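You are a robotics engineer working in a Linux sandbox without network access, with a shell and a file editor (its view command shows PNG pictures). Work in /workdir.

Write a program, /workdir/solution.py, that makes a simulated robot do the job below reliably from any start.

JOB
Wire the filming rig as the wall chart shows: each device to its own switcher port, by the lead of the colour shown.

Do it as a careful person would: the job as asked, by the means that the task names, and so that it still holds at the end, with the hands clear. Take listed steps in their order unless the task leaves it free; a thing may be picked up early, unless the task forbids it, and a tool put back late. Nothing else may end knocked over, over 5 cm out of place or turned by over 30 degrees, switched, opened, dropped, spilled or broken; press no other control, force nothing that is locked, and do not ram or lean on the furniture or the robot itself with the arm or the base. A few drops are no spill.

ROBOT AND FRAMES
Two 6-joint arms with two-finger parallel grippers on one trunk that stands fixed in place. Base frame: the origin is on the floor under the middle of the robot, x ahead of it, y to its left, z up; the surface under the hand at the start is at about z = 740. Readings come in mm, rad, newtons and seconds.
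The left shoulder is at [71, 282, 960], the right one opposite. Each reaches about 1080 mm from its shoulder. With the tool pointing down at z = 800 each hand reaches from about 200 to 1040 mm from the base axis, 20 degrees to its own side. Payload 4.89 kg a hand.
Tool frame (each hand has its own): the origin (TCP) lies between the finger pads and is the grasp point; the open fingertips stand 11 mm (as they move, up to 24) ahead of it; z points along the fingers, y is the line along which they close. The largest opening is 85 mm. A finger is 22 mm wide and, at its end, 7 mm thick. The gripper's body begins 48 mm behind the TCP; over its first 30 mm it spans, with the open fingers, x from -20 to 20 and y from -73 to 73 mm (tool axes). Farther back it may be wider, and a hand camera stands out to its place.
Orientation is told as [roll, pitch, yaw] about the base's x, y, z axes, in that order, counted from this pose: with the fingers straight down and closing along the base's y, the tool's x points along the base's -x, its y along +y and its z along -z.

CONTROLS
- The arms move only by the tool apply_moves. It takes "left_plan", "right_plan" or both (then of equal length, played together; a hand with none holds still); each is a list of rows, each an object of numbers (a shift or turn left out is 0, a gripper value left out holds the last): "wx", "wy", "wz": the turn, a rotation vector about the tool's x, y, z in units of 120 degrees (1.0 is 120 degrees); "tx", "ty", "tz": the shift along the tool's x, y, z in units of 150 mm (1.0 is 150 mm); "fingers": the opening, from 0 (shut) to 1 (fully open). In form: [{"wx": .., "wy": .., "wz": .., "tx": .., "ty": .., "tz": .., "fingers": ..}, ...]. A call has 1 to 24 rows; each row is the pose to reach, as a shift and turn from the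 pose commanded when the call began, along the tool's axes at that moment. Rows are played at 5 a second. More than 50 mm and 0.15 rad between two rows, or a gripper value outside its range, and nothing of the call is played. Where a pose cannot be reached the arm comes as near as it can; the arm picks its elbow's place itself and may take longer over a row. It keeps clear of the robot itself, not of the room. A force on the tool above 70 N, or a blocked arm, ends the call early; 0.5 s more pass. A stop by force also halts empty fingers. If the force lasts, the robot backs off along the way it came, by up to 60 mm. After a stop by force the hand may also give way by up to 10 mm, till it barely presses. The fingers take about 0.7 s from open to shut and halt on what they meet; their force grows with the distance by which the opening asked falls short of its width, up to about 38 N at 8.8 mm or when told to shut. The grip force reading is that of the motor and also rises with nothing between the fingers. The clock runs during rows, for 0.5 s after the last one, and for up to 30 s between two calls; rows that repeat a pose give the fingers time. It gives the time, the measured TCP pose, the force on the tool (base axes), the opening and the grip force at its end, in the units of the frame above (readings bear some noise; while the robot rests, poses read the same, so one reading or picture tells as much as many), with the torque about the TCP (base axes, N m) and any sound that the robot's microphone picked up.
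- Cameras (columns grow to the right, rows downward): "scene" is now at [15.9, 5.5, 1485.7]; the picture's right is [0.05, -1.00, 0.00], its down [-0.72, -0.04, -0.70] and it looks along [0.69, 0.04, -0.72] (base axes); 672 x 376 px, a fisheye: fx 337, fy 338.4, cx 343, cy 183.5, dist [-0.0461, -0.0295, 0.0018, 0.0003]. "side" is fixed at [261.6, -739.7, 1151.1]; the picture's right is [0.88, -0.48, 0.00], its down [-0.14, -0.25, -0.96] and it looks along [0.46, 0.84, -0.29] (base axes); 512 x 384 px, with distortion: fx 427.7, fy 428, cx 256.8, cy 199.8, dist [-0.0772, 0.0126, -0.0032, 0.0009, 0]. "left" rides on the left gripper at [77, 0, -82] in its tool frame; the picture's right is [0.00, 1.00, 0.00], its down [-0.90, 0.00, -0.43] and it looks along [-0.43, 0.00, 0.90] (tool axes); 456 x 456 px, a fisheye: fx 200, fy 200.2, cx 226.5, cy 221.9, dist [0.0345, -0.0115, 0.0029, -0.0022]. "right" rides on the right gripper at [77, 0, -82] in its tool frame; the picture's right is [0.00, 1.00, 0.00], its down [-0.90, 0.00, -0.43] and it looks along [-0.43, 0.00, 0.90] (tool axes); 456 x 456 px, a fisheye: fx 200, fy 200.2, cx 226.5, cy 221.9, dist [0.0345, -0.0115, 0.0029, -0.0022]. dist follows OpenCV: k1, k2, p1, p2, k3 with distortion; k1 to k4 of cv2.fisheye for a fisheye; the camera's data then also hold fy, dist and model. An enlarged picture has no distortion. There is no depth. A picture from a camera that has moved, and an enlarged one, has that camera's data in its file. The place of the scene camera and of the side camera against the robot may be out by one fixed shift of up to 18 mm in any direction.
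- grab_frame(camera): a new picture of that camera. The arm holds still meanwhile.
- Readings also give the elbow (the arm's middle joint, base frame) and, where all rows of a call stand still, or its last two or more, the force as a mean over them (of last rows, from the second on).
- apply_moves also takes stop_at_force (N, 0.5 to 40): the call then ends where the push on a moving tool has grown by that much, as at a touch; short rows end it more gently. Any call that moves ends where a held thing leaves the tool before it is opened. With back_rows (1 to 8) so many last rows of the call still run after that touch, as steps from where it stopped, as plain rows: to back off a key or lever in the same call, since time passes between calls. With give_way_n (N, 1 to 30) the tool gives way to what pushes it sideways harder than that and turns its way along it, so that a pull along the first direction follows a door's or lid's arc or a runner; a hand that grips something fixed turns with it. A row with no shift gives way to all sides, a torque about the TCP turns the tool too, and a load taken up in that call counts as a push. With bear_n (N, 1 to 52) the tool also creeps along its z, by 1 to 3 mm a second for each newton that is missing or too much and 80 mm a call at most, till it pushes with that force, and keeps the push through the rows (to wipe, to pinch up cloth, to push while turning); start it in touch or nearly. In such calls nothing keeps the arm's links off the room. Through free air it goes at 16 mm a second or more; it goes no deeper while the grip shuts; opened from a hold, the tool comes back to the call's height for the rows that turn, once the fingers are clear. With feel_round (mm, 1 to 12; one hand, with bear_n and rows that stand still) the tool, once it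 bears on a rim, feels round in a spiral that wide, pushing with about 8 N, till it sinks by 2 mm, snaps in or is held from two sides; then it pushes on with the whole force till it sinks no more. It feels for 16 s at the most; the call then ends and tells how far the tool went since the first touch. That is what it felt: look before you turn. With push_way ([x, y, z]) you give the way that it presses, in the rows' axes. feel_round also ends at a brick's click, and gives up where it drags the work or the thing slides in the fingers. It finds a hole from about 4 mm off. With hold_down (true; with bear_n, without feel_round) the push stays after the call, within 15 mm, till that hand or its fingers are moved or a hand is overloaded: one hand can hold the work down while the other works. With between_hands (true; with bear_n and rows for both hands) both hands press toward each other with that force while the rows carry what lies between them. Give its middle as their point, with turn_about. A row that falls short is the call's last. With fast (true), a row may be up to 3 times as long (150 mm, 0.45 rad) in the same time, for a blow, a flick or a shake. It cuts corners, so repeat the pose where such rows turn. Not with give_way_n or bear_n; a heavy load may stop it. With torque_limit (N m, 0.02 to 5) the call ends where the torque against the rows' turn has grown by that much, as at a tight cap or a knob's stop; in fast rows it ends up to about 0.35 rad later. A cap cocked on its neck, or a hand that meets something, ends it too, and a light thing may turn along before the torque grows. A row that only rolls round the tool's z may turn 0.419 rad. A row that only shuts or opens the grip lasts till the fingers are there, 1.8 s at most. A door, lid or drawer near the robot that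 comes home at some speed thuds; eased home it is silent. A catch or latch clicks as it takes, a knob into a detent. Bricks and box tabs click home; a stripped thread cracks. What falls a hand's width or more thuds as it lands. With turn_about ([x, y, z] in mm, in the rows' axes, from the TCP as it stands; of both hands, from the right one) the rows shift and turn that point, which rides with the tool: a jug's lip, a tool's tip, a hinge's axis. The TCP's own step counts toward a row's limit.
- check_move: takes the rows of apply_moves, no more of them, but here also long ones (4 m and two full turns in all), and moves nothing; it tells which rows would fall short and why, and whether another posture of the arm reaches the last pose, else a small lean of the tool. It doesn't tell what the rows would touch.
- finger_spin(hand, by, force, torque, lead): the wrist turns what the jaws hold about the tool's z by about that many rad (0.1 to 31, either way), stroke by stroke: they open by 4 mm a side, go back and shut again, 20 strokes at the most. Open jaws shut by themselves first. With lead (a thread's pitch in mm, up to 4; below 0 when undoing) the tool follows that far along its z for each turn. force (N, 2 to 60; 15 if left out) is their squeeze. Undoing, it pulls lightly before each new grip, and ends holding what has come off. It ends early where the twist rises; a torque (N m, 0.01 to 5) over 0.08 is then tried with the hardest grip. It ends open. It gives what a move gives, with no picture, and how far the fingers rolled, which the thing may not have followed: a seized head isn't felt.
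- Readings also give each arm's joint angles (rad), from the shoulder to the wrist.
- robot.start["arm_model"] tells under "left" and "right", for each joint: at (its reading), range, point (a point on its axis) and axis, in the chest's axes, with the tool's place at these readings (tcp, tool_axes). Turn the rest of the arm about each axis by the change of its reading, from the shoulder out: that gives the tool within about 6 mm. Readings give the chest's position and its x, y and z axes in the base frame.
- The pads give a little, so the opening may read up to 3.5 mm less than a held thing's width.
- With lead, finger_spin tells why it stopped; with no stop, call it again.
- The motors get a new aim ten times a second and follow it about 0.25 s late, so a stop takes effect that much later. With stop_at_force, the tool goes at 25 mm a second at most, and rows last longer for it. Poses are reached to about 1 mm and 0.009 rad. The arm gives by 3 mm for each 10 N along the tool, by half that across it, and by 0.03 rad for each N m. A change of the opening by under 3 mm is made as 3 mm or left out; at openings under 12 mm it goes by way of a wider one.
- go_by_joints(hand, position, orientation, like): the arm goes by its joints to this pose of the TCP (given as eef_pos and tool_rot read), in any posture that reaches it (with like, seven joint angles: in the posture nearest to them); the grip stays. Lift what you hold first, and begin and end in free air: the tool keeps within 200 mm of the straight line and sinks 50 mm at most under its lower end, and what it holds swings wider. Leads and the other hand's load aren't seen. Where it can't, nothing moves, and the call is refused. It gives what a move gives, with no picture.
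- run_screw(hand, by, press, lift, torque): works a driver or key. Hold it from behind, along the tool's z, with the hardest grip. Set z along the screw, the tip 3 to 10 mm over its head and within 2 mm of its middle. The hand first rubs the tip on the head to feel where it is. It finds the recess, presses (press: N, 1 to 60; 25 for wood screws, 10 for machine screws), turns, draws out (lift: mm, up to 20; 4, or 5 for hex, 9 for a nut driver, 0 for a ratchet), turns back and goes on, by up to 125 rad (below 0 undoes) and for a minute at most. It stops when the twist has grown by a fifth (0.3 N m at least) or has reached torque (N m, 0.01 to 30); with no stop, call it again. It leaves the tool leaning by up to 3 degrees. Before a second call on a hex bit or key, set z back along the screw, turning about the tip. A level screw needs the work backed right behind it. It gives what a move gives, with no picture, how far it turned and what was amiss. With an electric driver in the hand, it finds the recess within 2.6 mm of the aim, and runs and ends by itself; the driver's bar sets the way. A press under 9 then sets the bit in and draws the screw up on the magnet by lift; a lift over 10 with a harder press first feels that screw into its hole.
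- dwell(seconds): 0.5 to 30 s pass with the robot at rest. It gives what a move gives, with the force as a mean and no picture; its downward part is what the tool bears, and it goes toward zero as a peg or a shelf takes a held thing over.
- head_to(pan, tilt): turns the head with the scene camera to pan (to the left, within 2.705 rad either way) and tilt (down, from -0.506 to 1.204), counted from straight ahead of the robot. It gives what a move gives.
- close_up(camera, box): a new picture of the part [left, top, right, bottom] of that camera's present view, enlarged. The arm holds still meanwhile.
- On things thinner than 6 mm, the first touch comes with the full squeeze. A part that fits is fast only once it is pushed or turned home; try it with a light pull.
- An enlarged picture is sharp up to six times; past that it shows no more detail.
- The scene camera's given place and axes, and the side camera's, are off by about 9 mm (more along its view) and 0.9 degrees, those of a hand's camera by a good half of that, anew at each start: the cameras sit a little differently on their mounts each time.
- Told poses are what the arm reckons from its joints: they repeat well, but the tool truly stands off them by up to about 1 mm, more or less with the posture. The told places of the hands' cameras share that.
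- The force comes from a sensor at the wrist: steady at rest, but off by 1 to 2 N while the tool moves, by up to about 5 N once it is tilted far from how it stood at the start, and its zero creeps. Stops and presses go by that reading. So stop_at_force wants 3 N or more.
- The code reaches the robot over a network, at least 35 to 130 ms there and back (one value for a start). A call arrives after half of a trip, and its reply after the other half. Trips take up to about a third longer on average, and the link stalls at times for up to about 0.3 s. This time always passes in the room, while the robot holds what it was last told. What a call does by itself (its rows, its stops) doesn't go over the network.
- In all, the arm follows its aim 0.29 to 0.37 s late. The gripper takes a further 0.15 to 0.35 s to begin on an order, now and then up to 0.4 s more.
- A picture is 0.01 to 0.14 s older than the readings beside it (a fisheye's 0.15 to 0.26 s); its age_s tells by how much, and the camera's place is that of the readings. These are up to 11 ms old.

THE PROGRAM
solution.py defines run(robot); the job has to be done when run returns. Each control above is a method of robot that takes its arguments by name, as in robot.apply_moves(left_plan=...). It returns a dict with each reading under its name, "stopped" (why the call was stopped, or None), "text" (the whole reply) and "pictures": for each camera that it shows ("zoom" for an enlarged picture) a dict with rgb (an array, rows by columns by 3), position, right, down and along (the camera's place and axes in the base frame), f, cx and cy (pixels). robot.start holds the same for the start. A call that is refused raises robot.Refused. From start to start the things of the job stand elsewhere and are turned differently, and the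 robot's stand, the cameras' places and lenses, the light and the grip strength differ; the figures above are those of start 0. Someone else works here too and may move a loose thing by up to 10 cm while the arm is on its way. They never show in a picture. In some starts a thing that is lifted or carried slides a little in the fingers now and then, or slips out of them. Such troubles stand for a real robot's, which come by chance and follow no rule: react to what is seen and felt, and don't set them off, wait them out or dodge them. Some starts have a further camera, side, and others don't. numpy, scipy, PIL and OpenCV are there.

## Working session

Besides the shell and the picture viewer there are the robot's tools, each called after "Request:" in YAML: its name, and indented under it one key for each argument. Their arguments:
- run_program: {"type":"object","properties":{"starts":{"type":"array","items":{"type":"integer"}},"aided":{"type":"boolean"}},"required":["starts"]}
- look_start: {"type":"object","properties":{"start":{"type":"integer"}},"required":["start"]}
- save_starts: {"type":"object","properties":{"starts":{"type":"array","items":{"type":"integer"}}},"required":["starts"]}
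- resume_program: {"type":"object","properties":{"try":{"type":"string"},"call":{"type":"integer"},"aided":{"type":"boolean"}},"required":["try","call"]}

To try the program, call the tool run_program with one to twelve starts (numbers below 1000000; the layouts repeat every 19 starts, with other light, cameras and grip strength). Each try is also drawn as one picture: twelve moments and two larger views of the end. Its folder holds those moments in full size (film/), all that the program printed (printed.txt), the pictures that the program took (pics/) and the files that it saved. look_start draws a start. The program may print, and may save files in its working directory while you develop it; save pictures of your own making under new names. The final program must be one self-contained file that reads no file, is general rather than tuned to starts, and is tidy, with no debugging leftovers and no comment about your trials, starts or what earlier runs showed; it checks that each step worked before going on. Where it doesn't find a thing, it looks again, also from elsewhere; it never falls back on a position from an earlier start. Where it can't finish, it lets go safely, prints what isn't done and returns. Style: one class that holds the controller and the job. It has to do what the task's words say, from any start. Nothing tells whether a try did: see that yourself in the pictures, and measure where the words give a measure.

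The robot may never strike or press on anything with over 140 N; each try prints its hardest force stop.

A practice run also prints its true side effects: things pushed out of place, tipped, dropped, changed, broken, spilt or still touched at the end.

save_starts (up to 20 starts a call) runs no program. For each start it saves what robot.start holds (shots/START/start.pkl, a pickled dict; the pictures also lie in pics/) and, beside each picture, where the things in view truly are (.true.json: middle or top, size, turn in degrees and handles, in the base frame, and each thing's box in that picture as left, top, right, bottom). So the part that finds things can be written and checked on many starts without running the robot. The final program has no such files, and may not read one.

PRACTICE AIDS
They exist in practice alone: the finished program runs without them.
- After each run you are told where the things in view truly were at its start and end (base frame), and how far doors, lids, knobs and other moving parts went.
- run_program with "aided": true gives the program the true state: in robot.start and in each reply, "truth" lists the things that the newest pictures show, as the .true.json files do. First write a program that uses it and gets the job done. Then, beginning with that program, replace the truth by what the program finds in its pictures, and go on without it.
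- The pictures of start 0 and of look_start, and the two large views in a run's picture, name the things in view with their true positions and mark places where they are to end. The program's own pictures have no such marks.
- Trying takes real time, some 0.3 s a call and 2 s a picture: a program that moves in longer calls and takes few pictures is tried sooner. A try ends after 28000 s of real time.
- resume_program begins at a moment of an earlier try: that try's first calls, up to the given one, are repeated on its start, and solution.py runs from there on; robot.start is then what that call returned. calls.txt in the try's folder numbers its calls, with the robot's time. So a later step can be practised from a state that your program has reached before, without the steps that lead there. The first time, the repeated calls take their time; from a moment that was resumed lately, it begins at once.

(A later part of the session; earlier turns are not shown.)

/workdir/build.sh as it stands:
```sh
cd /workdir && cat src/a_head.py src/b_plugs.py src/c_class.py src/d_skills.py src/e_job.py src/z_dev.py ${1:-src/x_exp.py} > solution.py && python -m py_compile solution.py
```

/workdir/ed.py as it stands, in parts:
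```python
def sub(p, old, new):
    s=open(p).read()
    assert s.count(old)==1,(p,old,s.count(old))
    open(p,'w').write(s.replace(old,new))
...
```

```bash
cd /workdir && cat src/b_plugs.py
```

```text
def disc(radius, step):
    return cv2.getStructuringElement(cv2.MORPH_ELLIPSE, (2 * int(round(radius / step)) + 1,) * 2)


def lead_masks(rgb, step):
    """Where each lead's colour shows. White is grey and brighter than the table, or than the shade it lies in."""
    def table(values, percentile=50):
        stride = int(round(4 / step))
        return cv2.resize(ndimage.percentile_filter(values[::stride, ::stride], percentile, 19), values.shape[::-1])

    low, high = rgb.min(2).astype(np.float32), rgb.max(2).astype(np.float32)
    smooth = cv2.GaussianBlur(rgb.astype(np.float32), (0, 0), 0.5 / step) + 3
    warmth = np.log(smooth[..., 0] / smooth[..., 2])
    wooden = table(warmth) > 0.2
    masks = hue_masks(rgb, np.where(wooden, table(goldenness(rgb)), 42))
    fringes = cv2.dilate(np.any(list(masks.values()), 0).astype(np.uint8), disc(2.5, step)) > 0
    lit = np.maximum(table(low, 65), 0.8 * np.median(low))
    shade = np.maximum(cv2.morphologyEx(smooth.min(2), cv2.MORPH_OPEN, disc(13, step)), 0.5 * lit)
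    shaded = (shade < 0.87 * lit) & (low > 1.25 * shade) & (wooden | (warmth > table(warmth) + 0.12)) & ~fringes
    return dict(masks, white=((low > 1.3 * lit) | shaded) & (low > 0.77 * high))


def plug_parts(kind):
    """Corner points of a plug's body, its sleeve and the start of its cord; x runs to the tip."""
    angles = np.radians(np.arange(15, 360, 30))
    circle = np.column_stack([np.cos(angles), np.sin(angles)])
    section = circle * THICK / 2
    if not kind.round:
        section = circle * 1.5 + np.sign(circle) * vec(kind.width / 2 - 1.5, THICK / 2 - 1.5)
    end, tail = BODY / 2, BODY / 2 + SLEEVE
    parts = (((end - 0.3, section), (0.3 - end, section)), ((-end, circle * 4.2), (-tail, circle * 3)),
             ((-tail, circle * CORD / 2), (-tail - 8, circle * CORD / 2)))
    return [np.array([(x, y, z) for x, ring in part for y, z in ring]) for part in parts]


def fit_plug(survey, mask, kind, middle):
    """The plug near a pixel whose outline best covers the mask, and how well it does (at most 1)."""
    reach = int(48 / survey.step)
    first = np.maximum(np.array(middle, int) - reach, 0)
    window = mask[first[0]:first[0] + 2 * reach, first[1]:first[1] + 2 * reach].astype(np.float32)
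    gain = 2 * cv2.GaussianBlur(window, (0, 0), 1.0) - 1
    corner, parts = survey.points[tuple(first)], plug_parts(kind)

    def outline(values):
        canvas = np.zeros(gain.shape, np.uint8)
        cos, sin = np.cos(values[2] / 20), np.sin(values[2] / 20)
        for part in parts:
            flat = part[:, :2] @ np.array([[cos, sin], [-sin, cos]]) + values[:2] - survey.eye[:2]
            height = survey.eye[2] - corner[2]
            seen = survey.eye[:2] + flat * height / (height - part[:, 2:])
            pixels = np.round((seen - corner[:2])[:, ::-1] / survey.step * 16).astype(np.int32)
            cv2.fillConvexPoly(canvas, cv2.convexHull(pixels), 255, cv2.LINE_AA, 4)
        return canvas

    def loss(values):
        return -float((outline(values) * gain).sum())

    def improve(values, size):
        simplex = values + size * np.vstack([np.zeros(3), np.eye(3)])
        return minimize(loss, values, method="Nelder-Mead",
                        options=dict(initial_simplex=simplex, xatol=0.08, fatol=np.inf))

    centre = survey.points[tuple(np.array(middle, int))][:2]
    guesses = sorted((np.r_[centre, 20 * heading] for heading in np.radians(np.arange(0, 360, 15))), key=loss)
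    reverse = min((guess for guess in guesses if np.cos((guess[2] - guesses[0][2]) / 20) < 0), key=loss)
    best = min((improve(guess, 2.5) for guess in (guesses[0], reverse)), key=lambda fit: fit.fun)
    x, y, heading = best.x
    return Plug(vec(x, y, corner[2]), wrapped(heading / 20)), -best.fun / max(outline(best.x).sum(), 1)


def find_plugs(survey, colour, kind):
    """The plugs of one colour in a survey, from left to right."""
    mask = survey.masks[colour]
    filled = cv2.morphologyEx(mask.astype(np.uint8), cv2.MORPH_CLOSE, disc(3, survey.step))
    cores = cv2.erode(filled, disc(4, survey.step), borderValue=0)
    _, _, stats, middles = cv2.connectedComponentsWithStats(cores)
    blobs = [middle[::-1] for area, middle in zip(stats[1:, 4] * survey.step ** 2, middles[1:]) if 25 < area < 1100]
    fits = sorted((fit_plug(survey, mask, kind, middle) for middle in blobs), key=lambda fit: -fit[1])
    plugs = []
    for plug, quality in fits:
        if quality > 0.2 and all(np.linalg.norm(plug.place - other.place) > THICK for other in plugs):
            plugs.append(plug)
    return sorted(plugs[:2], key=lambda plug: -plug.place[1])


def plug_edges(kind):
    """Points on the edges that run across a plug as seen from behind and above."""
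    share = np.linspace(-1, 1, 10)
    beside_sleeve = np.sign(share) * (1 - abs(share) / 4)
    bevel = 0.25 if kind.round else 0.6
    end, top = BODY / 2 - bevel, THICK / 2 - bevel
    edges = [(-BODY / 2 - SLEEVE, 2.4 * np.sin(share), 2.4 * np.cos(share))]
    for x, z, across in ((end, top, 0.8 * share), (-end, top, 0.8 * share), (-end, -top, beside_sleeve)):
        arc, line = (x, top * np.sin(across), z * np.cos(across)), (x, (kind.width / 2 - 2) * across, z)
        edges.append(arc if kind.round else line)
    return np.vstack([np.column_stack(np.broadcast_arrays(*edge)) for edge in edges])


def tipped(points, pitch):
    """A lying plug's points with its tail raised or, if the pitch is negative, its nose."""
    pivot = vec(np.sign(pitch) * BODY / 2, 0, -THICK / 2)
    return (points - pivot) @ turn(pitch=pitch).T + pivot


def gauge_plug(view, place, axes, kind):
    """By how much a held plug lies ahead of an expected place and how far its tail is raised, or None."""
    without_rims = cv2.morphologyEx(view.rgb, cv2.MORPH_OPEN, np.ones((7, 7)))
    smooth = cv2.GaussianBlur(np.sqrt(without_rims.astype(np.float32)), (0, 0), 1.5)
    steps = np.linalg.norm(np.gradient(smooth, axis=0), axis=-1) ** 0.7
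    shifts, pitches = grid(np.arange(-8, 8, 0.2), np.arange(-1.5, 1.6, 0.75), 0), np.radians(np.arange(-14, 14, 0.5))
    edges = np.array([tipped(plug_edges(kind), pitch) for pitch in pitches])
    pixels = project(view, place + (edges[:, None, None] + shifts[:, :, None]) @ axes.T)
    scores = ndimage.map_coordinates(steps, [pixels[..., 1], pixels[..., 0]], order=1).mean(-1).max(-1)
    row, column = np.unravel_index(scores.argmax(), scores.shape)
    dbg("  gauge", shifts[column, 0, 0], np.degrees(pitches[row]), scores.max() / np.median(scores))
    return (shifts[column, 0, 0], pitches[row]) if scores.max() > 2 * np.median(scores) else None


def cover(survey, colour):
    """How often other leads lie over a lead, and at which y they first do so, coming from its left end."""
    joined = cv2.dilate(survey.masks[colour].astype(np.uint8), disc(1, survey.step))
    pieces = [stats for stats in cv2.connectedComponentsWithStats(joined)[2][1:] if stats[4] * survey.step ** 2 > 350]
    if len(pieces) < 2:
        return 0, 0.0
    leftmost = max(pieces, key=lambda stats: stats[0] + stats[2])
    return len(pieces) - 1, survey.points[0, leftmost[0], 1]


def on_table(points):
    x, y = points[..., 0], points[..., 1]
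    return (y > BENCH_LEFT) | ((x > BENCH_FRONT) & (x < 4) & (y > BENCH_RIGHT))


def fingertip(opening):
    """How far the fingertips stand ahead of the TCP; they move on an arc."""
    return np.sqrt(57.15 ** 2 - (opening / 2 - 5.5) ** 2) - 33.15


def holding(hold, place, heading):
    """The tool's pose that brings a held plug to a place and heading."""
    return np.r_[place + turn(yaw=heading) @ hold.offset, 0, -hold.lean, wrapped(heading + hold.twist)]


def finger_offset(opening, lean, back, gap):
    """The TCP's offset from a lying plug when the fingertips are that far back and above the table."""
    up = fingertip(opening) * np.cos(lean) + FINGER_WIDTH / 2 * np.sin(lean) + gap - THICK / 2
    return vec(-back - fingertip(opening) * np.sin(lean), 0, up)


def plan_grasps(survey, colour, kind, plug):
    """Ways to grip a plug, the one with the most room for the fingers first."""
    others = np.any([mask for name, mask in survey.masks.items() if name != colour], 0).astype(np.uint8)
    others = cv2.morphologyEx(others, cv2.MORPH_OPEN, disc(1, survey.step))
    bulky = cv2.morphologyEx(others, cv2.MORPH_OPEN, disc(3.6, survey.step))
    along, across, _ = np.moveaxis((survey.points - plug.place) @ turn(yaw=plug.heading), -1, 0)

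    def overlap(mask, grasp, length):
        under = (abs(along + grasp.back + length - 13) < length) & (abs(across) < grasp.width / 2 + grasp.margin + 9)
        return mask[under].sum() * survey.step ** 2

    def blocked(grasp):
        return overlap(bulky, grasp, 13)

    free = [Grasp(1, kind.width, margin, True) for margin in (5, 3)]
    by_body = sorted((Grasp(back, kind.width, margin, False) for back in (1, 7, -5, 13, 19) for margin in (4, 2)),
                     key=blocked)
    by_sleeve = Grasp(29, 8, 3, False)
    return ([grasp for grasp in free if overlap(others, grasp, 17) < 6][:1]
            + sorted([by_body[0], by_sleeve], key=blocked) + by_body[2:5:2])


def clear_spot(survey, colour, wish):
    """The place nearest to a wished one where a plug would lie free of the other leads."""
    points = survey.points
    if not points[0, 0, 1] < wish[1] < points[0, -1, 1]:
        return wish
    taken = np.any([mask for name, mask in survey.masks.items() if name != colour], 0).astype(np.uint8)
    taken = (cv2.morphologyEx(taken, cv2.MORPH_OPEN, disc(1, survey.step)) > 0) | ~on_table(points)
    room = ndimage.distance_transform_edt(~taken) * survey.step
    cost = np.linalg.norm(points[..., :2] - wish, axis=-1) + 20 * np.maximum(42 - room, 0)
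    cost += 20 * np.maximum(points[..., 0] + 100, 0)
    return points[np.unravel_index(cost.argmin(), cost.shape)][:2]


def room_lacking(plug):
    """By how much a plug lies too near the devices for the gripper's knuckles."""
    knuckles = 51 * abs(np.sin(plug.heading)) + 8 * abs(np.cos(plug.heading))
    return knuckles + plug.place[0] if plug.place[1] < BENCH_LEFT + 20 else -np.inf


def hemmed_in(plug):
    return room_lacking(plug) > -4


def hook_point(survey, colour, plug):
    """The place on a plug's cord, as near it as can be, where fingertips fit between cord and devices."""
    mask = cv2.morphologyEx(survey.masks[colour].astype(np.uint8), cv2.MORPH_OPEN, np.ones((3, 3))) > 0
    xs, ys = np.where(mask, survey.points[..., 0], -np.inf).max(0), survey.points[0, :, 1]
    xs = ndimage.maximum_filter1d(xs, int(FINGER_WIDTH / survey.step))
    behind = (plug.place[1] - ys) * np.sign(plug.heading)
    cost = np.where((behind > 31) & np.isfinite(xs), behind + 40 * np.maximum(xs + 19, 0), np.inf)
    if not np.isfinite(cost).any():
        raise Setback(f"the {colour} cord is not to be seen")
    return xs[cost.argmin()], ys[cost.argmin()]


def twist_for(plug):
    """The tool's yaw against a plug: a half turn where the wrist or the camera has no room otherwise."""
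    camera = plug.place[0] - 130 * np.cos(plug.heading)
    return np.pi if abs(plug.heading) > (WIDEST_YAW if camera < -20 else 1.75) else 0.0
```

```bash
cd /workdir && cat src/c_class.py
```

```text
class Rigger:
    """The controller and the job."""

    def __init__(self, robot):
        self.robot = robot
        self.state = robot.start
        self.origin, self.heading = vec(0, 0, SURFACE), np.eye(3)
        self.mount = {name: np.zeros(6) for name in HANDS + ("scene",)}
        self.lens = {name: self.lens_of(name, robot.start) for name in self.mount}
        self.ports = {}
        self.seated = set()
        self.held = None
        self.snapped = False
        self.failed_grasps = 0

    # Readings and moves

    def rebase(self, place, yaw):
        self.origin = self.origin + self.heading @ place
        self.heading = self.heading @ turn(yaw=yaw)

    def to_rig(self, point):
        return (np.array(point) - self.origin) @ self.heading

    def pose(self, hand):
        axes = self.heading.T @ turn(*self.state[hand + "_tool_rot"]) @ TOOL_DOWN
        return tool_pose(self.to_rig(self.state[hand + "_eef_pos"]), axes)

    def force(self, hand):
        return np.array(self.state[hand + "_force"]) @ self.heading

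    def opening(self, hand):
        return self.state[hand + "_gripper_width"]

    def play(self, paths, openings=None, **options):
        """Play poses for one or both hands, as steps from where they stand; tells why they stopped."""
        plans = {}
        for hand, path in paths.items():
            start = self.pose(hand)
            axes = tool_axes(start)
            rows = []
            for pose in path:
                shift = (pose[:3] - start[:3]) @ axes / 150
                spin = Rotation.from_matrix(axes.T @ tool_axes(pose)).as_rotvec() / np.radians(120)
                rows.append(dict(zip(("tx", "ty", "tz", "wx", "wy", "wz"), np.r_[shift, spin].tolist())))
                if openings and hand in openings:
                    rows[-1]["fingers"] = float(np.clip(openings[hand] / FULL_OPENING, 0, 1))
            plans[hand + "_plan"] = rows
        try:
            self.state = self.robot.apply_moves(**plans, **options)
        except self.robot.Refused as refusal:
            raise Setback(f"a move was refused: {refusal}") from refusal
        self.snapped |= "snap" in str(self.state.get("heard"))
        return self.state["stopped"]

    def path(self, hand, waypoints, step):
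        poses, last = [], self.pose(hand)
        for pose in waypoints:
            count = max(np.linalg.norm(pose[:3] - last[:3]) / step, np.linalg.norm(pose[3:] - last[3:]) / ROW_TURN)
            poses += list(np.linspace(last, pose, max(int(np.ceil(count)), 1) + 1)[1:])
            last = pose
        return poses

    def move_both(self, routes, step=ROW_SHIFT, rest=0, openings=None, **options):
        """Take hands through their waypoints together and rest for some rows at the end."""
        paths = {hand: self.path(hand, waypoints, step) for hand, waypoints in routes.items()}
        count = max(map(len, paths.values())) + rest
        paths = {hand: path + path[-1:] * (count - len(path)) for hand, path in paths.items()}
        size = int(np.ceil(count / np.ceil(count / MAX_ROWS)))
        for first in range(0, count, size):
            parts = {hand: path[first:first + size] for hand, path in paths.items()}
            stopped = self.play(parts, openings, **options)
            if stopped:
                return stopped
        return None

    def move(self, hand, *waypoints, opening=None, **options):
        openings = None if opening is None else {hand: opening}
        return self.move_both({hand: waypoints}, openings=openings, **options)

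    def grip(self, hand, opening):
        self.play({hand: [self.pose(hand)]}, {hand: opening})
        return self.opening(hand)

    # Pictures

    def lens_of(self, camera, reply):
        """A camera's data, with its place and axes told against what carries it."""
        data = reply["pictures"][camera]
        place, axes = self.carrier(camera)
        view = np.column_stack([data["right"], data["down"], data["along"]])
        return dict(data, place=(data["position"] - place) @ axes, axes=axes.T @ view)

    def carrier(self, camera):
        if camera == "scene":
            return np.zeros(3), np.eye(3)
        return np.array(self.state[camera + "_eef_pos"]), turn(*self.state[camera + "_tool_rot"]) @ TOOL_DOWN

    def zoom(self, camera, points):
        """An enlarged picture that shows the points, with its camera's place as told."""
        lens, mount = self.lens[camera], self.mount[camera]
        place, axes = self.carrier(camera)
        local = ((self.origin + points @ self.heading.T - place) @ axes - lens["place"]) @ lens["axes"]
        local = Rotation.from_rotvec(-mount[3:]).apply(local - mount[:3])
        radius = np.maximum(np.hypot(local[:, 0], local[:, 1]), 1e-6)
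        angle = np.arctan2(radius, local[:, 2])
        angle *= np.polyval(np.r_[lens["dist"][3::-1], 1], angle ** 2)
        pixels = vec(lens["cx"], lens["cy"]) + lens["f"] * local[:, :2] * (angle / radius)[:, None]
        size = vec(*lens["rgb"].shape[1::-1])
        low = np.clip(pixels.min(0) - 3, 0, size - 40)
        high = np.clip(pixels.max(0) + 4, low + 40, size)
        data = self.robot.close_up(camera=camera, box=[int(v) for v in np.r_[low, high]])["pictures"]["zoom"]
        axes = self.heading.T @ np.column_stack([data["right"], data["down"], data["along"]])
        return View(np.ascontiguousarray(data["rgb"]), self.to_rig(data["position"]), axes, data["f"],
                    vec(data["cx"], data["cy"]))

    def look(self, camera, points):
        return remounted(self.zoom(camera, points), self.mount[camera])

    def turn_head(self, pan, tilt):
        self.state = self.robot.head_to(pan=pan, tilt=tilt)
        self.lens["scene"] = self.lens_of("scene", self.robot.grab_frame(camera="scene"))

    # Getting to know the rig

    def rest_pose(self, hand):
        """A pose beside the bench, clear of the other arm and of the head's view."""
        place = self.to_rig(vec(450, 600 if hand == "left" else -600, SURFACE + 290))
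        return np.r_[place, 0, 0, 0]

    def find_rig(self):
        """Find the switcher with the head's camera and read the chart above it."""
        self.move_both({hand: [self.rest_pose(hand)] for hand in HANDS}, openings=dict.fromkeys(HANDS, FULL_OPENING))
        looks = ((0.0, 0.55), (0.25, 0.65), (-0.25, 0.65), (0.0, 0.35))
        for pan, tilt in looks:
            self.turn_head(pan, tilt)
            found = find_switcher(self.look("scene", corners((650, 1050), (-380, 480), (BUTTON_HEIGHT,))))
            if found:
                break
        else:
            raise Setback("the switcher was not found")
        self.rebase(*found)
        wall = 290.0
        for pan, tilt in looks:
            colours = read_chart(self.look("scene", corners((wall,), (-380, 380), (180, 680))), wall)
            if colours:
                return colours
            self.turn_head(pan, tilt - 0.2)
        raise Setback("the chart could not be read")

    def survey_ports(self, colours):
        """Find all ports and pair each device's with the switcher's, in the chart's order."""
        for back, lean in ((0, 0.5), (25, 0.6), (50, 0.6)):
            stance, depths = vec(-105 - back, 0, 135, 0, -lean, 0), np.arange(-84, 85, 7)
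            self.move_both({"left": [stance], "right": [raised(stance, y=-300)]}, rest=1)
            row = switcher_ports(self.ports_in({"left": self.strips("left", (-150, 150), depths)}, depths))
            if row:
                break
        else:
            raise Setback("the switcher's ports were not found")
        across = row[0].place - row[-1].place
        self.rebase(np.mean([port.place for port in row], 0) * vec(1, 1, 0), np.arctan2(-across[0], across[1]))
        for back, lean in ((0, 0.5), (25, 0.6), (-15, 0.45)):
            stance, depths = vec(-80 - back, 0, 125, 0, -lean, 0), np.arange(-30, 31, 6)
            self.move_both({"left": [raised(stance, y=130)], "right": [raised(stance, y=-290)]}, rest=1)
            views = {hand: self.strips(hand, ys, depths) for hand, ys in zip(HANDS, ((-115, 370), (-450, -125)))}
            ports = self.ports_in(views, depths)
            if len(ports) == 2 * len(colours):
                break
        else:
            raise Setback("not all ports were found")
        flat = [port for port in ports if not port.kind.round]
        for ys in ((130, -290), (40, -400)):
            targets = self.calibrate({hand: min(flat, key=lambda port: abs(port.place[1] - y))
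                                      for hand, y in zip(HANDS, ys)})
            if targets:
                break
        else:
            raise Setback("the hands' cameras could not be calibrated")
        ports = self.ports_in(views, np.mean([port.place[0] for port in targets.values()]) + vec(-6, 0, 6))
        slope, offset = np.polyfit([port.place[1] for port in ports], [port.place[0] for port in ports], 1)
        self.rebase(vec(offset, 0, 0), -np.arctan(slope))
        ports = [Port((port.place - vec(offset, 0, 0)) @ turn(yaw=-np.arctan(slope)), port.kind) for port in ports]
        own = [port for port in ports if abs(port.place[1]) < 2.5 * PORT_PITCH]
        devices = [port for port in ports if abs(port.place[1]) >= 2.5 * PORT_PITCH]
        if len(own) != len(colours) or [port.kind for port in own] != [port.kind for port in devices]:
            raise Setback("the devices' ports do not match the switcher's")
        self.ports = {colour: sorted(pair, key=lambda port: -port.place[1])
                      for colour, pair in zip(colours, zip(own, devices))}

    def strips(self, hand, ys, depths):
        """Enlarged pictures of a stretch of the front faces, as (view, stretch)."""
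        cuts = np.linspace(*ys, int(np.ceil((ys[1] - ys[0]) / 130)) + 1)
        return [(self.zoom(hand, corners(depths, (a - 18, b + 18), (PORT_HEIGHT,))), (a - 3, b + 3))
                for a, b in zip(cuts, cuts[1:])]

    def ports_in(self, views, depths):
        return [port for hand, strips in views.items() for port in row_of_ports(
            [item for view, ys in strips for item in scan_ports(remounted(view, self.mount[hand]), ys, depths)])]

    def calibrate(self, targets):
        """Measure how each hand's camera sits by looking at a port from all round; gives the ports, or None."""
        stances = ((-75, 0, 35, 0, -0.5, 0), (-75, 0, 70, 0, 0.1, 0), (-65, 40, 50, 0, -0.2, -0.7),
                   (-70, 0, 60, 0.35, -0.2, 0), (-60, 0, 45, 0, 0, 0), (-70, 0, 60, -0.35, -0.2, 0),
                   (-65, -40, 50, 0, -0.2, 0.7), (-110, 0, 55, 0, -0.2, 0))
        views = {hand: [] for hand in targets}
        for stance in stances:
            self.move_both({hand: [raised(vec(*stance), *port.place)] for hand, port in targets.items()}, rest=2)
            for hand, port in targets.items():
                views[hand].append(self.zoom(hand, port.place + corners((0,), (-36, 36), (-25, 25))))
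        placed = {}
        for hand, port in targets.items():
            for reach, least in ((20, 0.6), (8, 0.7), (3, 0.8)):
                pixels = [spot_port(remounted(view, self.mount[hand]), port, reach, least) for view in views[hand]]
                sightings = [(view, pixel) for view, pixel in zip(views[hand], pixels) if pixel is not None]
                if len(sightings) < 5:
                    self.mount[hand] = np.zeros(6)
                    return None
                self.mount[hand], place = fit_mount(sightings, port.place)
                port = placed[hand] = port._replace(place=place)
            dbg("calib", hand, len(sightings), self.mount[hand], place)
        return placed
```

```bash
cd /workdir && cat src/d_skills.py
```

```text
    # Finding plugs

    def kind(self, colour):
        return self.ports[colour][0].kind

    def anchors(self, colour):
        """The places on the bench's plan where a lead is plugged in."""
        return [port.place[:2] for end, port in enumerate(self.ports[colour]) if (colour, end) in self.seated]

    def stretch(self, hand, pose):
        """How far a pose puts the wrist from its arm's base."""
        wrist = self.origin + self.heading @ (pose[:3] - WRIST_LENGTH * tool_axes(pose)[:, 2])
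        return np.linalg.norm(wrist[:2] - ARM_BASES[hand])

    def travel(self, hand, pose, opening=None, rest=1):
        """Take an empty hand to a pose, over what lies on the bench and with the other hand out of the way."""
        for mover, goal in [(other, self.rest_pose(other)) for other in HANDS if other != hand] + [(hand, pose)]:
            start = self.pose(mover)
            route = [goal]
            if np.linalg.norm(goal[:2] - start[:2]) > 45 or abs(goal[5] - start[5]) > 0.6:
                route = [np.r_[min(p[0], -90), p[1], max(p[2], 100), p[3:]] for p in (start, goal)] + route
            elif mover != hand:
                continue
            stopped = self.move(mover, *route, opening=opening if mover == hand else None, rest=rest)
            if stopped:
                raise Setback(f"the {mover} hand was stopped on its way: {stopped}")

    def look_from(self, stance, opening=FULL_OPENING):
        """Bring a hand to a stance, the left one unless it is far off; gives that hand."""
        hand = min(HANDS, key=lambda name: self.stretch(name, stance) - (150 if name == "left" else 0))
        self.travel(hand, stance, opening)
        return hand

    def survey(self, hand, xs, ys, step, level=THICK / 2):
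        """Map the leads at a level over a part of the table, tile by tile, from where the hand stands."""
        points = grid(np.arange(*xs, step), np.arange(*ys, step), level)
        masks = {colour: np.zeros(points.shape[:2], bool) for colour in COLOURS}
        rows, columns = (np.array_split(np.arange(n), int(np.ceil(n * step / 230))) for n in points.shape[:2])
        for tile in (np.ix_(r, c) for r in rows for c in columns):
            view = self.look(hand, points[tile][[0, 0, -1, -1], [0, -1, 0, -1]])
            rgb, shown = resample(view, points[tile])
            for colour, mask in lead_masks(rgb, step).items():
                masks[colour][tile] = mask & shown & (on_table(points[tile]) | (level > THICK))
            KEEP.append((tile, rgb))
        keep_survey(points, masks, step, view.origin)
        return Survey(masks, points, step, view.origin)

    def overview(self, y, span):
        """Survey the table's whole depth round a given y."""
        hand = self.look_from(vec(-130, y, max(0.5 * span + 120, 245), 0, 0, 0))
        front = BENCH_FRONT if y + span < BENCH_LEFT + 60 else LANES[-1] - 78
        return self.survey(hand, (front, 5), (max(y - span, BENCH_RIGHT), y + span), 0.8)

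    def search(self, colour, y):
        """A lead's loose plug near a given y, else wherever it lies, and the survey that shows it."""
        for middle, span in [(y, 200)] + sorted([(-30, 440), (660, 380)], key=lambda look: abs(look[0] - y)):
            survey = self.overview(middle, span)
            plugs = [plug for plug in find_plugs(survey, colour, self.kind(colour))
                     if all(np.linalg.norm(plug.place[:2] - anchor) > 40 for anchor in self.anchors(colour))]
            if plugs:
                return min(plugs, key=lambda plug: abs(plug.place[1] - y)), survey
        raise Setback(f"no loose {colour} plug is to be seen")

    def inspect(self, hand, colour, plug):
        """Look at a plug from close by, following it if it lies elsewhere than thought."""
        for _ in range(3):
            yaw = wrapped(plug.heading + twist_for(plug))
            x, y, _ = plug.place - turn(yaw=yaw) @ vec(12, 0, 0)
            self.travel(hand, vec(min(x, -70), y, 80, 0, -LEAN, yaw), 60, rest=2)
            x, y, _ = plug.place
            survey = self.survey(hand, (x - 50, x + 50), (y - 50, y + 50), 0.4)
            plugs = find_plugs(survey, colour, self.kind(colour))
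            if not plugs:
                break
            seen = min(plugs, key=lambda other: np.linalg.norm(other.place - plug.place))
            if np.linalg.norm(seen.place - plug.place) < 14 and abs(wrapped(seen.heading - plug.heading)) < 0.35:
                return seen, survey
            plug = seen
        raise Setback(f"the {colour} plug is not where it was seen")

    # Handling plugs

    def sweep(self, hand, x, y, distance, side):
        """Reach behind a cord with shut fingertips and sweep it away from the devices."""
        tilt = 0.58
        tips = vec(min(x + 16, -8.8), y, 4.8)
        behind = np.r_[tips + fingertip(0) * vec(-np.sin(tilt), 0, np.cos(tilt)), -side * tilt, 0, side * np.pi / 2]
        self.travel(hand, raised(behind, x=-50, z=55), opening=0)
        self.move(hand, raised(behind, x=-13, z=25), behind, step=6, rest=1, stop_at_force=10)
        dbg("  draw", x, y, distance, self.pose(hand) - behind, self.force(hand))
        swept = raised(self.pose(hand), x=x + 12 - distance - tips[0])
        self.move(hand, swept, step=8, stop_at_force=15)
        self.move(hand, raised(swept, x=3, z=50))

    def draw_out(self, hand, colour, plug):
        """Sweep a lead away from the devices till there is room to grip its plug."""
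        for attempt in range(5):
            plug, survey = self.search(colour, plug.place[1])
            dbg("  hemmed?", plug.place, np.degrees(plug.heading), room_lacking(plug))
            if not hemmed_in(plug):
                return plug
            x, y = hook_point(survey, colour, plug)
            leverage = 0.7 + abs(y - plug.place[1]) / 100
            self.sweep(hand, x, y, (room_lacking(plug) + 7 + 3 * attempt) * leverage, np.sign(plug.heading))
        raise Setback(f"the {colour} plug could not be drawn away from the devices")

    def take(self, hand, colour, plug):
        """Grip a plug by its sides: down to the table where it lies free, else above the cords near it."""
        plug, survey = self.inspect(hand, colour, self.draw_out(hand, colour, plug) if hemmed_in(plug) else plug)
        if room_lacking(plug) > 0:
            raise Setback(f"the {colour} plug lies too near the devices")
        kind, twist = self.kind(colour), twist_for(plug)
        grasps = plan_grasps(survey, colour, kind, plug)
        back, width, margin, free = grasps[self.failed_grasps % len(grasps)]
        square = free and not twist
        lean, opening = LEAN if square else 0.0, width + 2 * margin
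        gap = 0.4 if square else CORD - (1.0 if width <= THICK else 0.0)
        hold = Hold(hand, finger_offset(width, lean, back, gap), lean, twist, 0.0, square)
        grasp = holding(hold, plug.place, plug.heading)
        self.move(hand, raised(grasp, z=22), opening=opening, rest=1)
        touch = grasp.copy()
        if square:
            touch[2] = THICK / 2 + finger_offset(opening, lean, back, -2)[2]
        stopped = self.move(hand, touch, step=6, rest=1, stop_at_force=28)
        short = self.pose(hand)[2] - touch[2]
        dbg("  take", colour, hand, plug.place, np.degrees(plug.heading), back, margin, square, "short", short, self.force(hand))
        self.failed_grasps += 1
        if short > 4.5:
            raise Setback(f"the fingers landed on something beside the {colour} plug")
        table = short - 2 if square else 0.0
        if square:
            self.move(hand, raised(grasp, z=table if stopped else table + short))
        gripped = self.grip(hand, 0)
        offset = (self.pose(hand)[:3] - plug.place - vec(0, 0, table)) @ turn(yaw=plug.heading) * vec(1, 0, 1)
        dbg("  grip", gripped, offset, hold.offset, table, self.force(hand))
        if gripped < EMPTY:
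            raise Setback(f"the fingers missed the {colour} plug")
        self.held = hold._replace(offset=offset, table=table, square=square and -1.5 < gripped - width < 0.8)
        self.failed_grasps = 0
        return plug

    def held_axes(self):
        upright = np.r_[0, 0, 0, 0, -self.held.lean, self.held.twist]
        return tool_axes(self.pose(self.held.hand)) @ tool_axes(upright).T

    def held_place(self):
        return self.pose(self.held.hand)[:3] - self.held_axes() @ self.held.offset

    def carry(self, *stations, step=25, **options):
        """Take the held plug through stations (x, y, z, heading)."""
        hand = self.held.hand
        route = [holding(self.held, vec(*station[:3]), station[3]) for station in stations]
        stopped = self.move(hand, *route, step=step, **options)
        if stopped:
            self.grip(hand, 0)
        if self.opening(hand) < EMPTY:
            self.held = None
            raise Setback("a plug slipped out of the fingers")
        if stopped:
            raise Setback(f"a plug could not be carried on: {stopped}")

    def let_go(self, hand):
        self.held = None
        wanted = min(self.opening(hand) + 9, FULL_OPENING)
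        for _ in range(3):
            if self.grip(hand, wanted) > wanted - 3:
                break
        pose = self.pose(hand)
        self.move(hand, raised(pose, *(-45 * tool_axes(pose)[:, 2])))

    def lay(self, x, y, heading):
        self.carry((x, y, THICK / 2 + 10, heading))
        hand = self.held.hand
        self.move(hand, holding(self.held, vec(x, y, THICK / 2 + 0.8), heading), step=5, stop_at_force=12)
        self.let_go(hand)
        return Plug(vec(x, y, THICK / 2), heading)

    def park(self, plug, lane):
        """Lift a lead by the plug just taken till it hangs free, and lay it along a lane of the side table."""
        x, y, _ = plug.place
        along, end = np.pi / 2, LANE_END
        while self.stretch("left", holding(self.held, vec(lane, end, 0), along)) > ARM_REACH + 15:
            end -= 10
        self.carry((min(x, -65), y, 40, plug.heading), (min(x, -130), min(y, 180), 280, along),
                   (-190, 110, HANGING, along), step=35, rest=2)
        SNAP(self)
        self.carry((max(lane, BENCH_FRONT + 40), BENCH_LEFT + 20, HANGING, along),
                   (lane, LANE_START, HANGING, along), step=26, rest=4)
        self.carry((lane, LANE_START + 30, HANGING - 90, along), (lane, end - 230, 300, along),
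                   (lane, end, 25, along), step=30)
        self.lay(lane, end, along)

    # Plugging in

    def view_port(self, hand, place, length):
        """An enlarged picture of a port and of the given length before it."""
        return self.look(hand, place + corners((-length, 0), (-16, 16), (-8, 8)))

    def check_hold(self, view, kind):
        """Correct the hold by how the plug is seen to sit in the fingers."""
        gauged = gauge_plug(view, self.held_place(), self.held_axes(), kind)
        if not gauged:
            raise Setback("a plug has slid in the fingers")
        shift, pitch = gauged
        offset = (self.held.offset - tipped(np.zeros(3), pitch) - vec(shift, 0, 0)) @ turn(pitch=pitch)
        self.held = self.held._replace(offset=offset, lean=self.held.lean + pitch)

    def aim(self, port):
        """Bring the held plug up to a port; gives the port as sighted from there."""
        reach = vec(port.kind.tip + BODY / 2, 0, 0)
        place = expected = port.place + vec(0, 0, self.held.table)
        sighted = False
        for gap in (28, 18):
            self.carry(*[(*(place - reach - vec(more + gap, 0, 0)), 0) for more in (4, 0)], step=15, rest=2)
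            view = self.view_port(self.held.hand, place, gap + port.kind.tip + BODY + SLEEVE)
            keep("aim", [view, self.pose(self.held.hand), self.held, port])
            if gap > 20:
                self.check_hold(view, port.kind)
            pixel = spot_port(view, port._replace(place=place), 6)
            if pixel is not None:
                # One view cannot tell height from depth; the port's height is the surer of the two.
                seen = back_project(view, pixel, 0, expected[0])
                slope = (seen[2] - view.origin[2]) / (seen[0] - view.origin[0])
                share = (seen[2] - expected[2]) / (2.0 * slope ** 2 + 0.4)
                place = vec(expected[0] - 2.0 * slope * share, seen[1], expected[2] + 0.15 * share)
                sighted = True
                dbg("  aim", seen - expected, place - expected)
        if not sighted:
            raise Setback("the port is not to be seen past the plug")
        return port._replace(place=place)

    def push(self, port, contact, step):
        """Push the held plug at a port, harder as long as it gives, till it snaps; tells how deep it got."""
        hand = self.held.hand
        idle, load = self.force(hand), np.zeros(3)
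        dbg("  at", self.held_place() - contact, idle)
        self.snapped = False
        for _ in range(9):
            easing = 0.5 * load / STIFFNESS_ASIDE * (abs(load) > 2.5)
            goal = holding(self.held, self.held_place() + vec(step, *easing[1:]), 0)
            stopped = self.move(hand, goal, step=3, rest=1)
            load, depth = self.force(hand) - idle, self.held_place()[0] - contact[0]
            dbg("  push", self.held_place() - contact, load, self.pose(hand)[3:], self.snapped)
            on_face = depth < 1.2 and -load[0] > 10
            if self.snapped or stopped or on_face or -load[0] > FIRMEST_PUSH - 2 or depth > port.kind.tip + 6:
                break
            step = min(5, (FIRMEST_PUSH + load[0]) / STIFFNESS_AHEAD)
        slack = max(-load[0] - 2, 0) / STIFFNESS_AHEAD
        self.move(hand, holding(self.held, self.held_place() - vec(slack, 0, 0), 0), step=6, rest=1)
        dbg("  eased", self.held_place() - contact, self.force(hand) - idle)
        return depth

    def insert(self, port):
        """Plug the held plug into a port, trying round about if it meets the face; gives the port as sighted."""
        port = self.aim(port)
        contact = port.place - vec(port.kind.tip + BODY / 2, 0, 0)
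        for y, z in ((0, 0), (0, 1.5), (0, -1.3), (0, 3), (1.3, 1), (-1.3, 1)):
            for gap in (10, 6.5, 3.5):
                self.carry((*(contact + vec(-gap, y, z)), 0), rest=1)
            depth = self.push(port, contact + vec(0, y, z), 9.5)
            if self.snapped:
                self.let_go(self.held.hand)
                return port
            contact[0] += np.clip(depth, -3, 0)
            self.carry((*(self.held_place() - vec(max(depth, 0) + 8, 0, 0)), 0), step=6)
        raise Setback("a plug did not go home")

    def press_home(self, hand, port, shift):
        """Grip a plug that stands out of its port and push it in; tells whether it is home."""
        hold = Hold(hand, finger_offset(port.kind.width, LEAN, 1, 0.4), LEAN, 0, 0.0, True)
        grasp = holding(hold, port.place + vec(shift - BODY / 2, 0, 0), 0)
        self.travel(hand, raised(grasp, z=25), port.kind.width + 10)
        if self.move(hand, grasp, step=6, rest=1, stop_at_force=10) or self.grip(hand, 0) < EMPTY:
            self.let_go(hand)
            return False
        self.held = hold
        depth = self.push(port, port.place - vec(port.kind.tip + BODY / 2, 0, 0), 4)
        self.let_go(hand)
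        return self.snapped or abs(depth - port.kind.tip) < 3

    def is_home(self, colour, port):
        """Look whether a plug still sits in a port; one that stands out is pressed in."""
        x, y, z = seat = port.place - vec(BODY / 2, 0, 0)
        hand = self.look_from(vec(-65, y, 95, 0, -LEAN, 0))
        for plug in find_plugs(self.survey(hand, (x - 45, x + 30), (y - 28, y + 28), 0.4, z), colour, port.kind):
            shift, aside, _ = plug.place - seat
            dbg("  home", colour, hand, shift, aside, plug.heading)
            if abs(shift) < port.kind.tip + 4 and abs(aside) < 8 and abs(np.sin(plug.heading)) < 0.3:
                return shift > -4.5 or self.press_home(hand, port, shift)
        return spot_port(self.view_port(hand, port.place, 10), port, 6) is None
```

```bash
cd /workdir && cat src/e_job.py src/z_dev.py src/x_exp.py; cat ed.py
```

```text
    # The job

    def recover(self, setback):
        """Put down what is held and lift the hands clear."""
        print(f"Setback: {setback}.")
        dbg("SETBACK", setback)
        with suppress(Setback):
            if self.held:
                x, y, _ = self.held_place()
                heading = wrapped(self.pose(self.held.hand)[5] - self.held.twist)
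                self.carry((min(x, -150), y, 45, heading))
                self.lay(min(x, -150), y, heading)
        for hand in HANDS:
            if self.pose(hand)[2] < 70 or self.held and self.held.hand == hand:
                with suppress(Setback):
                    self.let_go(hand)

    def rightward(self, colour):
        """Whether a lead's device stands to the right of the switcher."""
        return self.ports[colour][1].place[1] < -3 * PORT_PITCH

    def may_stay(self, colour, plugs):
        """Whether a lead that is alone on the bench can be wired from where it lies."""
        stretched = len(plugs) == 2 and plugs[0].place[1] - plugs[1].place[1] > 350
        return stretched and self.rightward(colour) and not any(map(hemmed_in, plugs))

    def clear_bench(self, order):
        """Park leads, topmost first, till at most one is left that can be wired first; gives what is left."""
        lying, tries = [], Counter()

        def rank(name):
            crossings, first = cover(survey, name)
            return (crossings - len(plugs[name]) + tries[name] // 2, first, hemmed_in(plugs[name][0]),
                    self.rightward(name), -order.index(name))

        for _ in range(3 * len(order)):
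            try:
                survey = self.overview(-30, 440)
                plugs = {colour: find_plugs(survey, colour, self.kind(colour)) for colour in order}
                lying = [name for name in order if any(plug.place[1] < BENCH_LEFT - 20 for plug in plugs[name])]
                dbg("bench", {c: (cover(survey, c)[0] + 1, [p.place[:2].round().tolist() for p in plugs[c]]) for c in lying})
                if len(lying) < 2 and all(self.may_stay(name, plugs[name]) for name in lying):
                    break
                colour = min(lying, key=rank)
                tries[colour] += 1
                plug = plugs[colour][0] if len(plugs[colour]) == 2 else self.search(colour, 600)[0]
                plug = self.take("left", colour, plug)
                if self.opening("left") > THICK - 2.5:
                    self.park(plug, LANES[order.index(colour)])
                else:
                    self.relay(colour, plug, survey, plug.place[:2])
            except Setback as setback:
                self.recover(setback)
        return lying

    def choose_hand(self, plug, port):
        """The hand to take a plug with, and whether it reaches the port too."""
        poses = [np.r_[plug.place, 0, -LEAN, plug.heading], np.r_[port.place - vec(20, 0, 0), 0, -LEAN, 0]]
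        stretches = {hand: [self.stretch(hand, pose) for pose in poses] for hand in HANDS}
        hand = min(HANDS, key=lambda name: max(stretches[name]))
        if max(stretches[hand]) < ARM_REACH:
            return hand, True
        return min(HANDS, key=lambda name: stretches[name][0]), False

    def bring(self, colour, plug, port):
        """Carry a plug just taken to the front of a port, drawing its lead clear of the devices."""
        x, y, _ = plug.place
        goal, heading = port.place[1], np.clip(plug.heading, -np.pi / 2, np.pi / 2)
        near = goal + np.clip(y - goal, -120, 120)
        between = (-115, near, 55, heading / 2) if self.anchors(colour) else (np.clip(x, -220, -130), near, 45, heading)
        self.carry((min(x, -65), y, 45, plug.heading), between, (-85, goal, 48, 0))

    def relay(self, colour, plug, survey, wish):
        """Lay a plug just taken in a clear spot near a wished one, within its lead's slack."""
        for anchor in self.anchors(colour):
            slack = np.linalg.norm(plug.place[:2] - anchor) - 40
            wish = anchor + (wish - anchor) * min(slack / np.linalg.norm(wish - anchor), 1)
        x, y = clear_spot(survey, colour, wish)
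        heading = np.clip(plug.heading, -np.pi / 2, np.pi / 2)
        self.carry((min(plug.place[0], -65), plug.place[1], 45, plug.heading), (x, y, 45, heading))
        return self.lay(x, y, heading)

    def connect(self, colour, end, y):
        """Plug a lead's loose end, which lies near a given y, into its left (0) or right (1) port."""
        port, plug = self.ports[colour][end], None
        for _ in range(8):
            try:
                if plug is None:
                    plug, survey = self.search(colour, y)
                hand, direct = self.choose_hand(plug, port)
                plug = self.take(hand, colour, plug)
                x, y, _ = plug.place
                if direct and self.held.square:
                    self.bring(colour, plug, port)
                    self.ports[colour][end] = self.insert(port)
                    self.seated.add((colour, end))
                    return
                nearer = vec(np.clip(x, -240, -140), y + np.clip(port.place[1] - y, -120, 120))
                plug = self.relay(colour, plug, survey, nearer if direct else vec(*HANDOVER))
                y = plug.place[1]
            except Setback as setback:
                if self.held:
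                    y = self.held_place()[1]
                self.recover(setback)
                plug = None

    def wire(self, colour, y):
        """Plug in a lead's loose ends; its right one lies near a given y."""
        right = self.ports[colour][1].place[1]
        for end, near in ((1, y), (0, right + 400)):
            if (colour, end) not in self.seated:
                self.connect(colour, end, near)

    def check_ports(self):
        """Look at every wired port and forget the plugs that are no longer in."""
        for colour, end in sorted(self.seated, key=lambda item: self.ports[item[0]][item[1]].place[1]):
            try:
                if not self.is_home(colour, self.ports[colour][end]):
                    self.seated.remove((colour, end))
            except Setback as setback:
                self.recover(setback)

    def do_job(self):
        colours = self.find_rig()
        self.survey_ports(colours)
        dbg("RIG", self.origin, self.heading[1, 0])
        order = colours[::-1]
        left_over = self.clear_bench(order)
        for _ in range(3):
            for colour in sorted(order, key=lambda name: name not in left_over):
                dbg("WIRE", colour)
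                STATE(self)
                self.wire(colour, -280 if colour in left_over else LANE_START)
            STATE(self)
            self.check_ports()
            if len(self.seated) == 2 * len(colours):
                break

    def run(self):
        try:
            self.do_job()
        except Setback as setback:
            self.recover(setback)
        for hand in HANDS:
            with suppress(Setback):
                self.travel(hand, self.rest_pose(hand))
        undone = [colour for colour in COLOURS if not {(colour, 0), (colour, 1)} <= self.seated]
        print("Not wired: " + ", ".join(undone) + "." if undone else "All leads are wired.")


import pickle, time, os
np.set_printoptions(precision=3, suppress=True, linewidth=200)
_R = []
_F = open('dbg.txt', 'w')
def dbg(*a):
    print("[%d %.0fs]" % (_R[0].n, _R[0].t) if _R else "", *[np.round(x, 3) if isinstance(x, (float, np.floating)) else x for x in a], flush=True, file=_F)
def keep(name, obj):
    os.makedirs("keep", exist_ok=True)
    pickle.dump(plain(obj), open("keep/%03d_%s.pkl" % (_R[0].n, name), "wb"))
def plain(o):
    if isinstance(o, dict): return {k: plain(v) for k, v in o.items()}
    if isinstance(o, (list, tuple)): return [plain(v) for v in o]
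    return o
class Rec:
    def __init__(s, robot):
        s.r = robot; s.start = robot.start; s.Refused = robot.Refused; s.n = 0; s.t = 0; _R.append(s)
        s.f = open("log.pkl", "wb"); pickle.dump(("start", {}, robot.start), s.f); s.truth = robot.start.get("truth")
    def __getattr__(s, name):
        def call(**kw):
            r = getattr(s.r, name)(**kw); s.n += 1; s.t = r.get("time_s", s.t); s.truth = r.get("truth", s.truth)
            pickle.dump((name, kw, r), s.f); s.f.flush()
            if r.get("stopped") or r.get("heard"): dbg("  >", name, (r.get("stopped") or "")[:110], r.get("heard") or "")
            return r
        return call
VERBOSE = False
KEEP = []
def keep_survey(points, masks, step, eye):
    rgb = np.zeros(points.shape, np.uint8)
    for tile, part in KEEP: rgb[tile] = part
    KEEP.clear()
    os.makedirs("keep", exist_ok=True)
    im = rgb[..., ::-1].copy()
    cv2.imwrite("keep/%03d_raw.png" % _R[0].n, im[::-1, ::-1])
    for k, m in masks.items():
        cv2.drawContours(im, cv2.findContours(m.astype(np.uint8), cv2.RETR_LIST, cv2.CHAIN_APPROX_NONE)[0], -1, (255, 0, 255) if k == 'white' else (255, 255, 0), 1)
    cv2.imwrite("keep/%03d_map.png" % _R[0].n, im[::-1, ::-1])
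    keep("survey", [points[0, 0], points.shape, step, eye])
def SNAP(g):
    if "side" in g.robot.start["pictures"]: g.robot.grab_frame(camera="side")
    g.robot.grab_frame(camera="scene")
def STATE(g):
    keep("state", {k: v for k, v in vars(g).items() if k not in ("robot", "state")})
def run(robot):
    t=time.time()
    Rigger(Rec(robot)).run()
    dbg("real", time.time()-t)
def sub(p, old, new):
    s=open(p).read()
    assert s.count(old)==1,(p,old,s.count(old))
    open(p,'w').write(s.replace(old,new))
def between(p,a,b,new):
    s=open(p).read()
    i=s.index(a); j=s.index(b,i) if b else len(s)
    open(p,'w').write(s[:i]+new+s[j:])
A,B,C,D,E=['src/%s.py'%n for n in ('a_head','b_plugs','c_class','d_skills','e_job')]
```

```bash
cd /workdir && python - <<'E'
from ed import *
sub(D,"return shift > -4.5 or","return shift > -5.5 or")
E
sh build.sh && echo ok && du -sh runs && df -h . | tail -1
```

```text
ok
2.6G	runs
/dev/vda        252G  4.1G   78G   5% /
```

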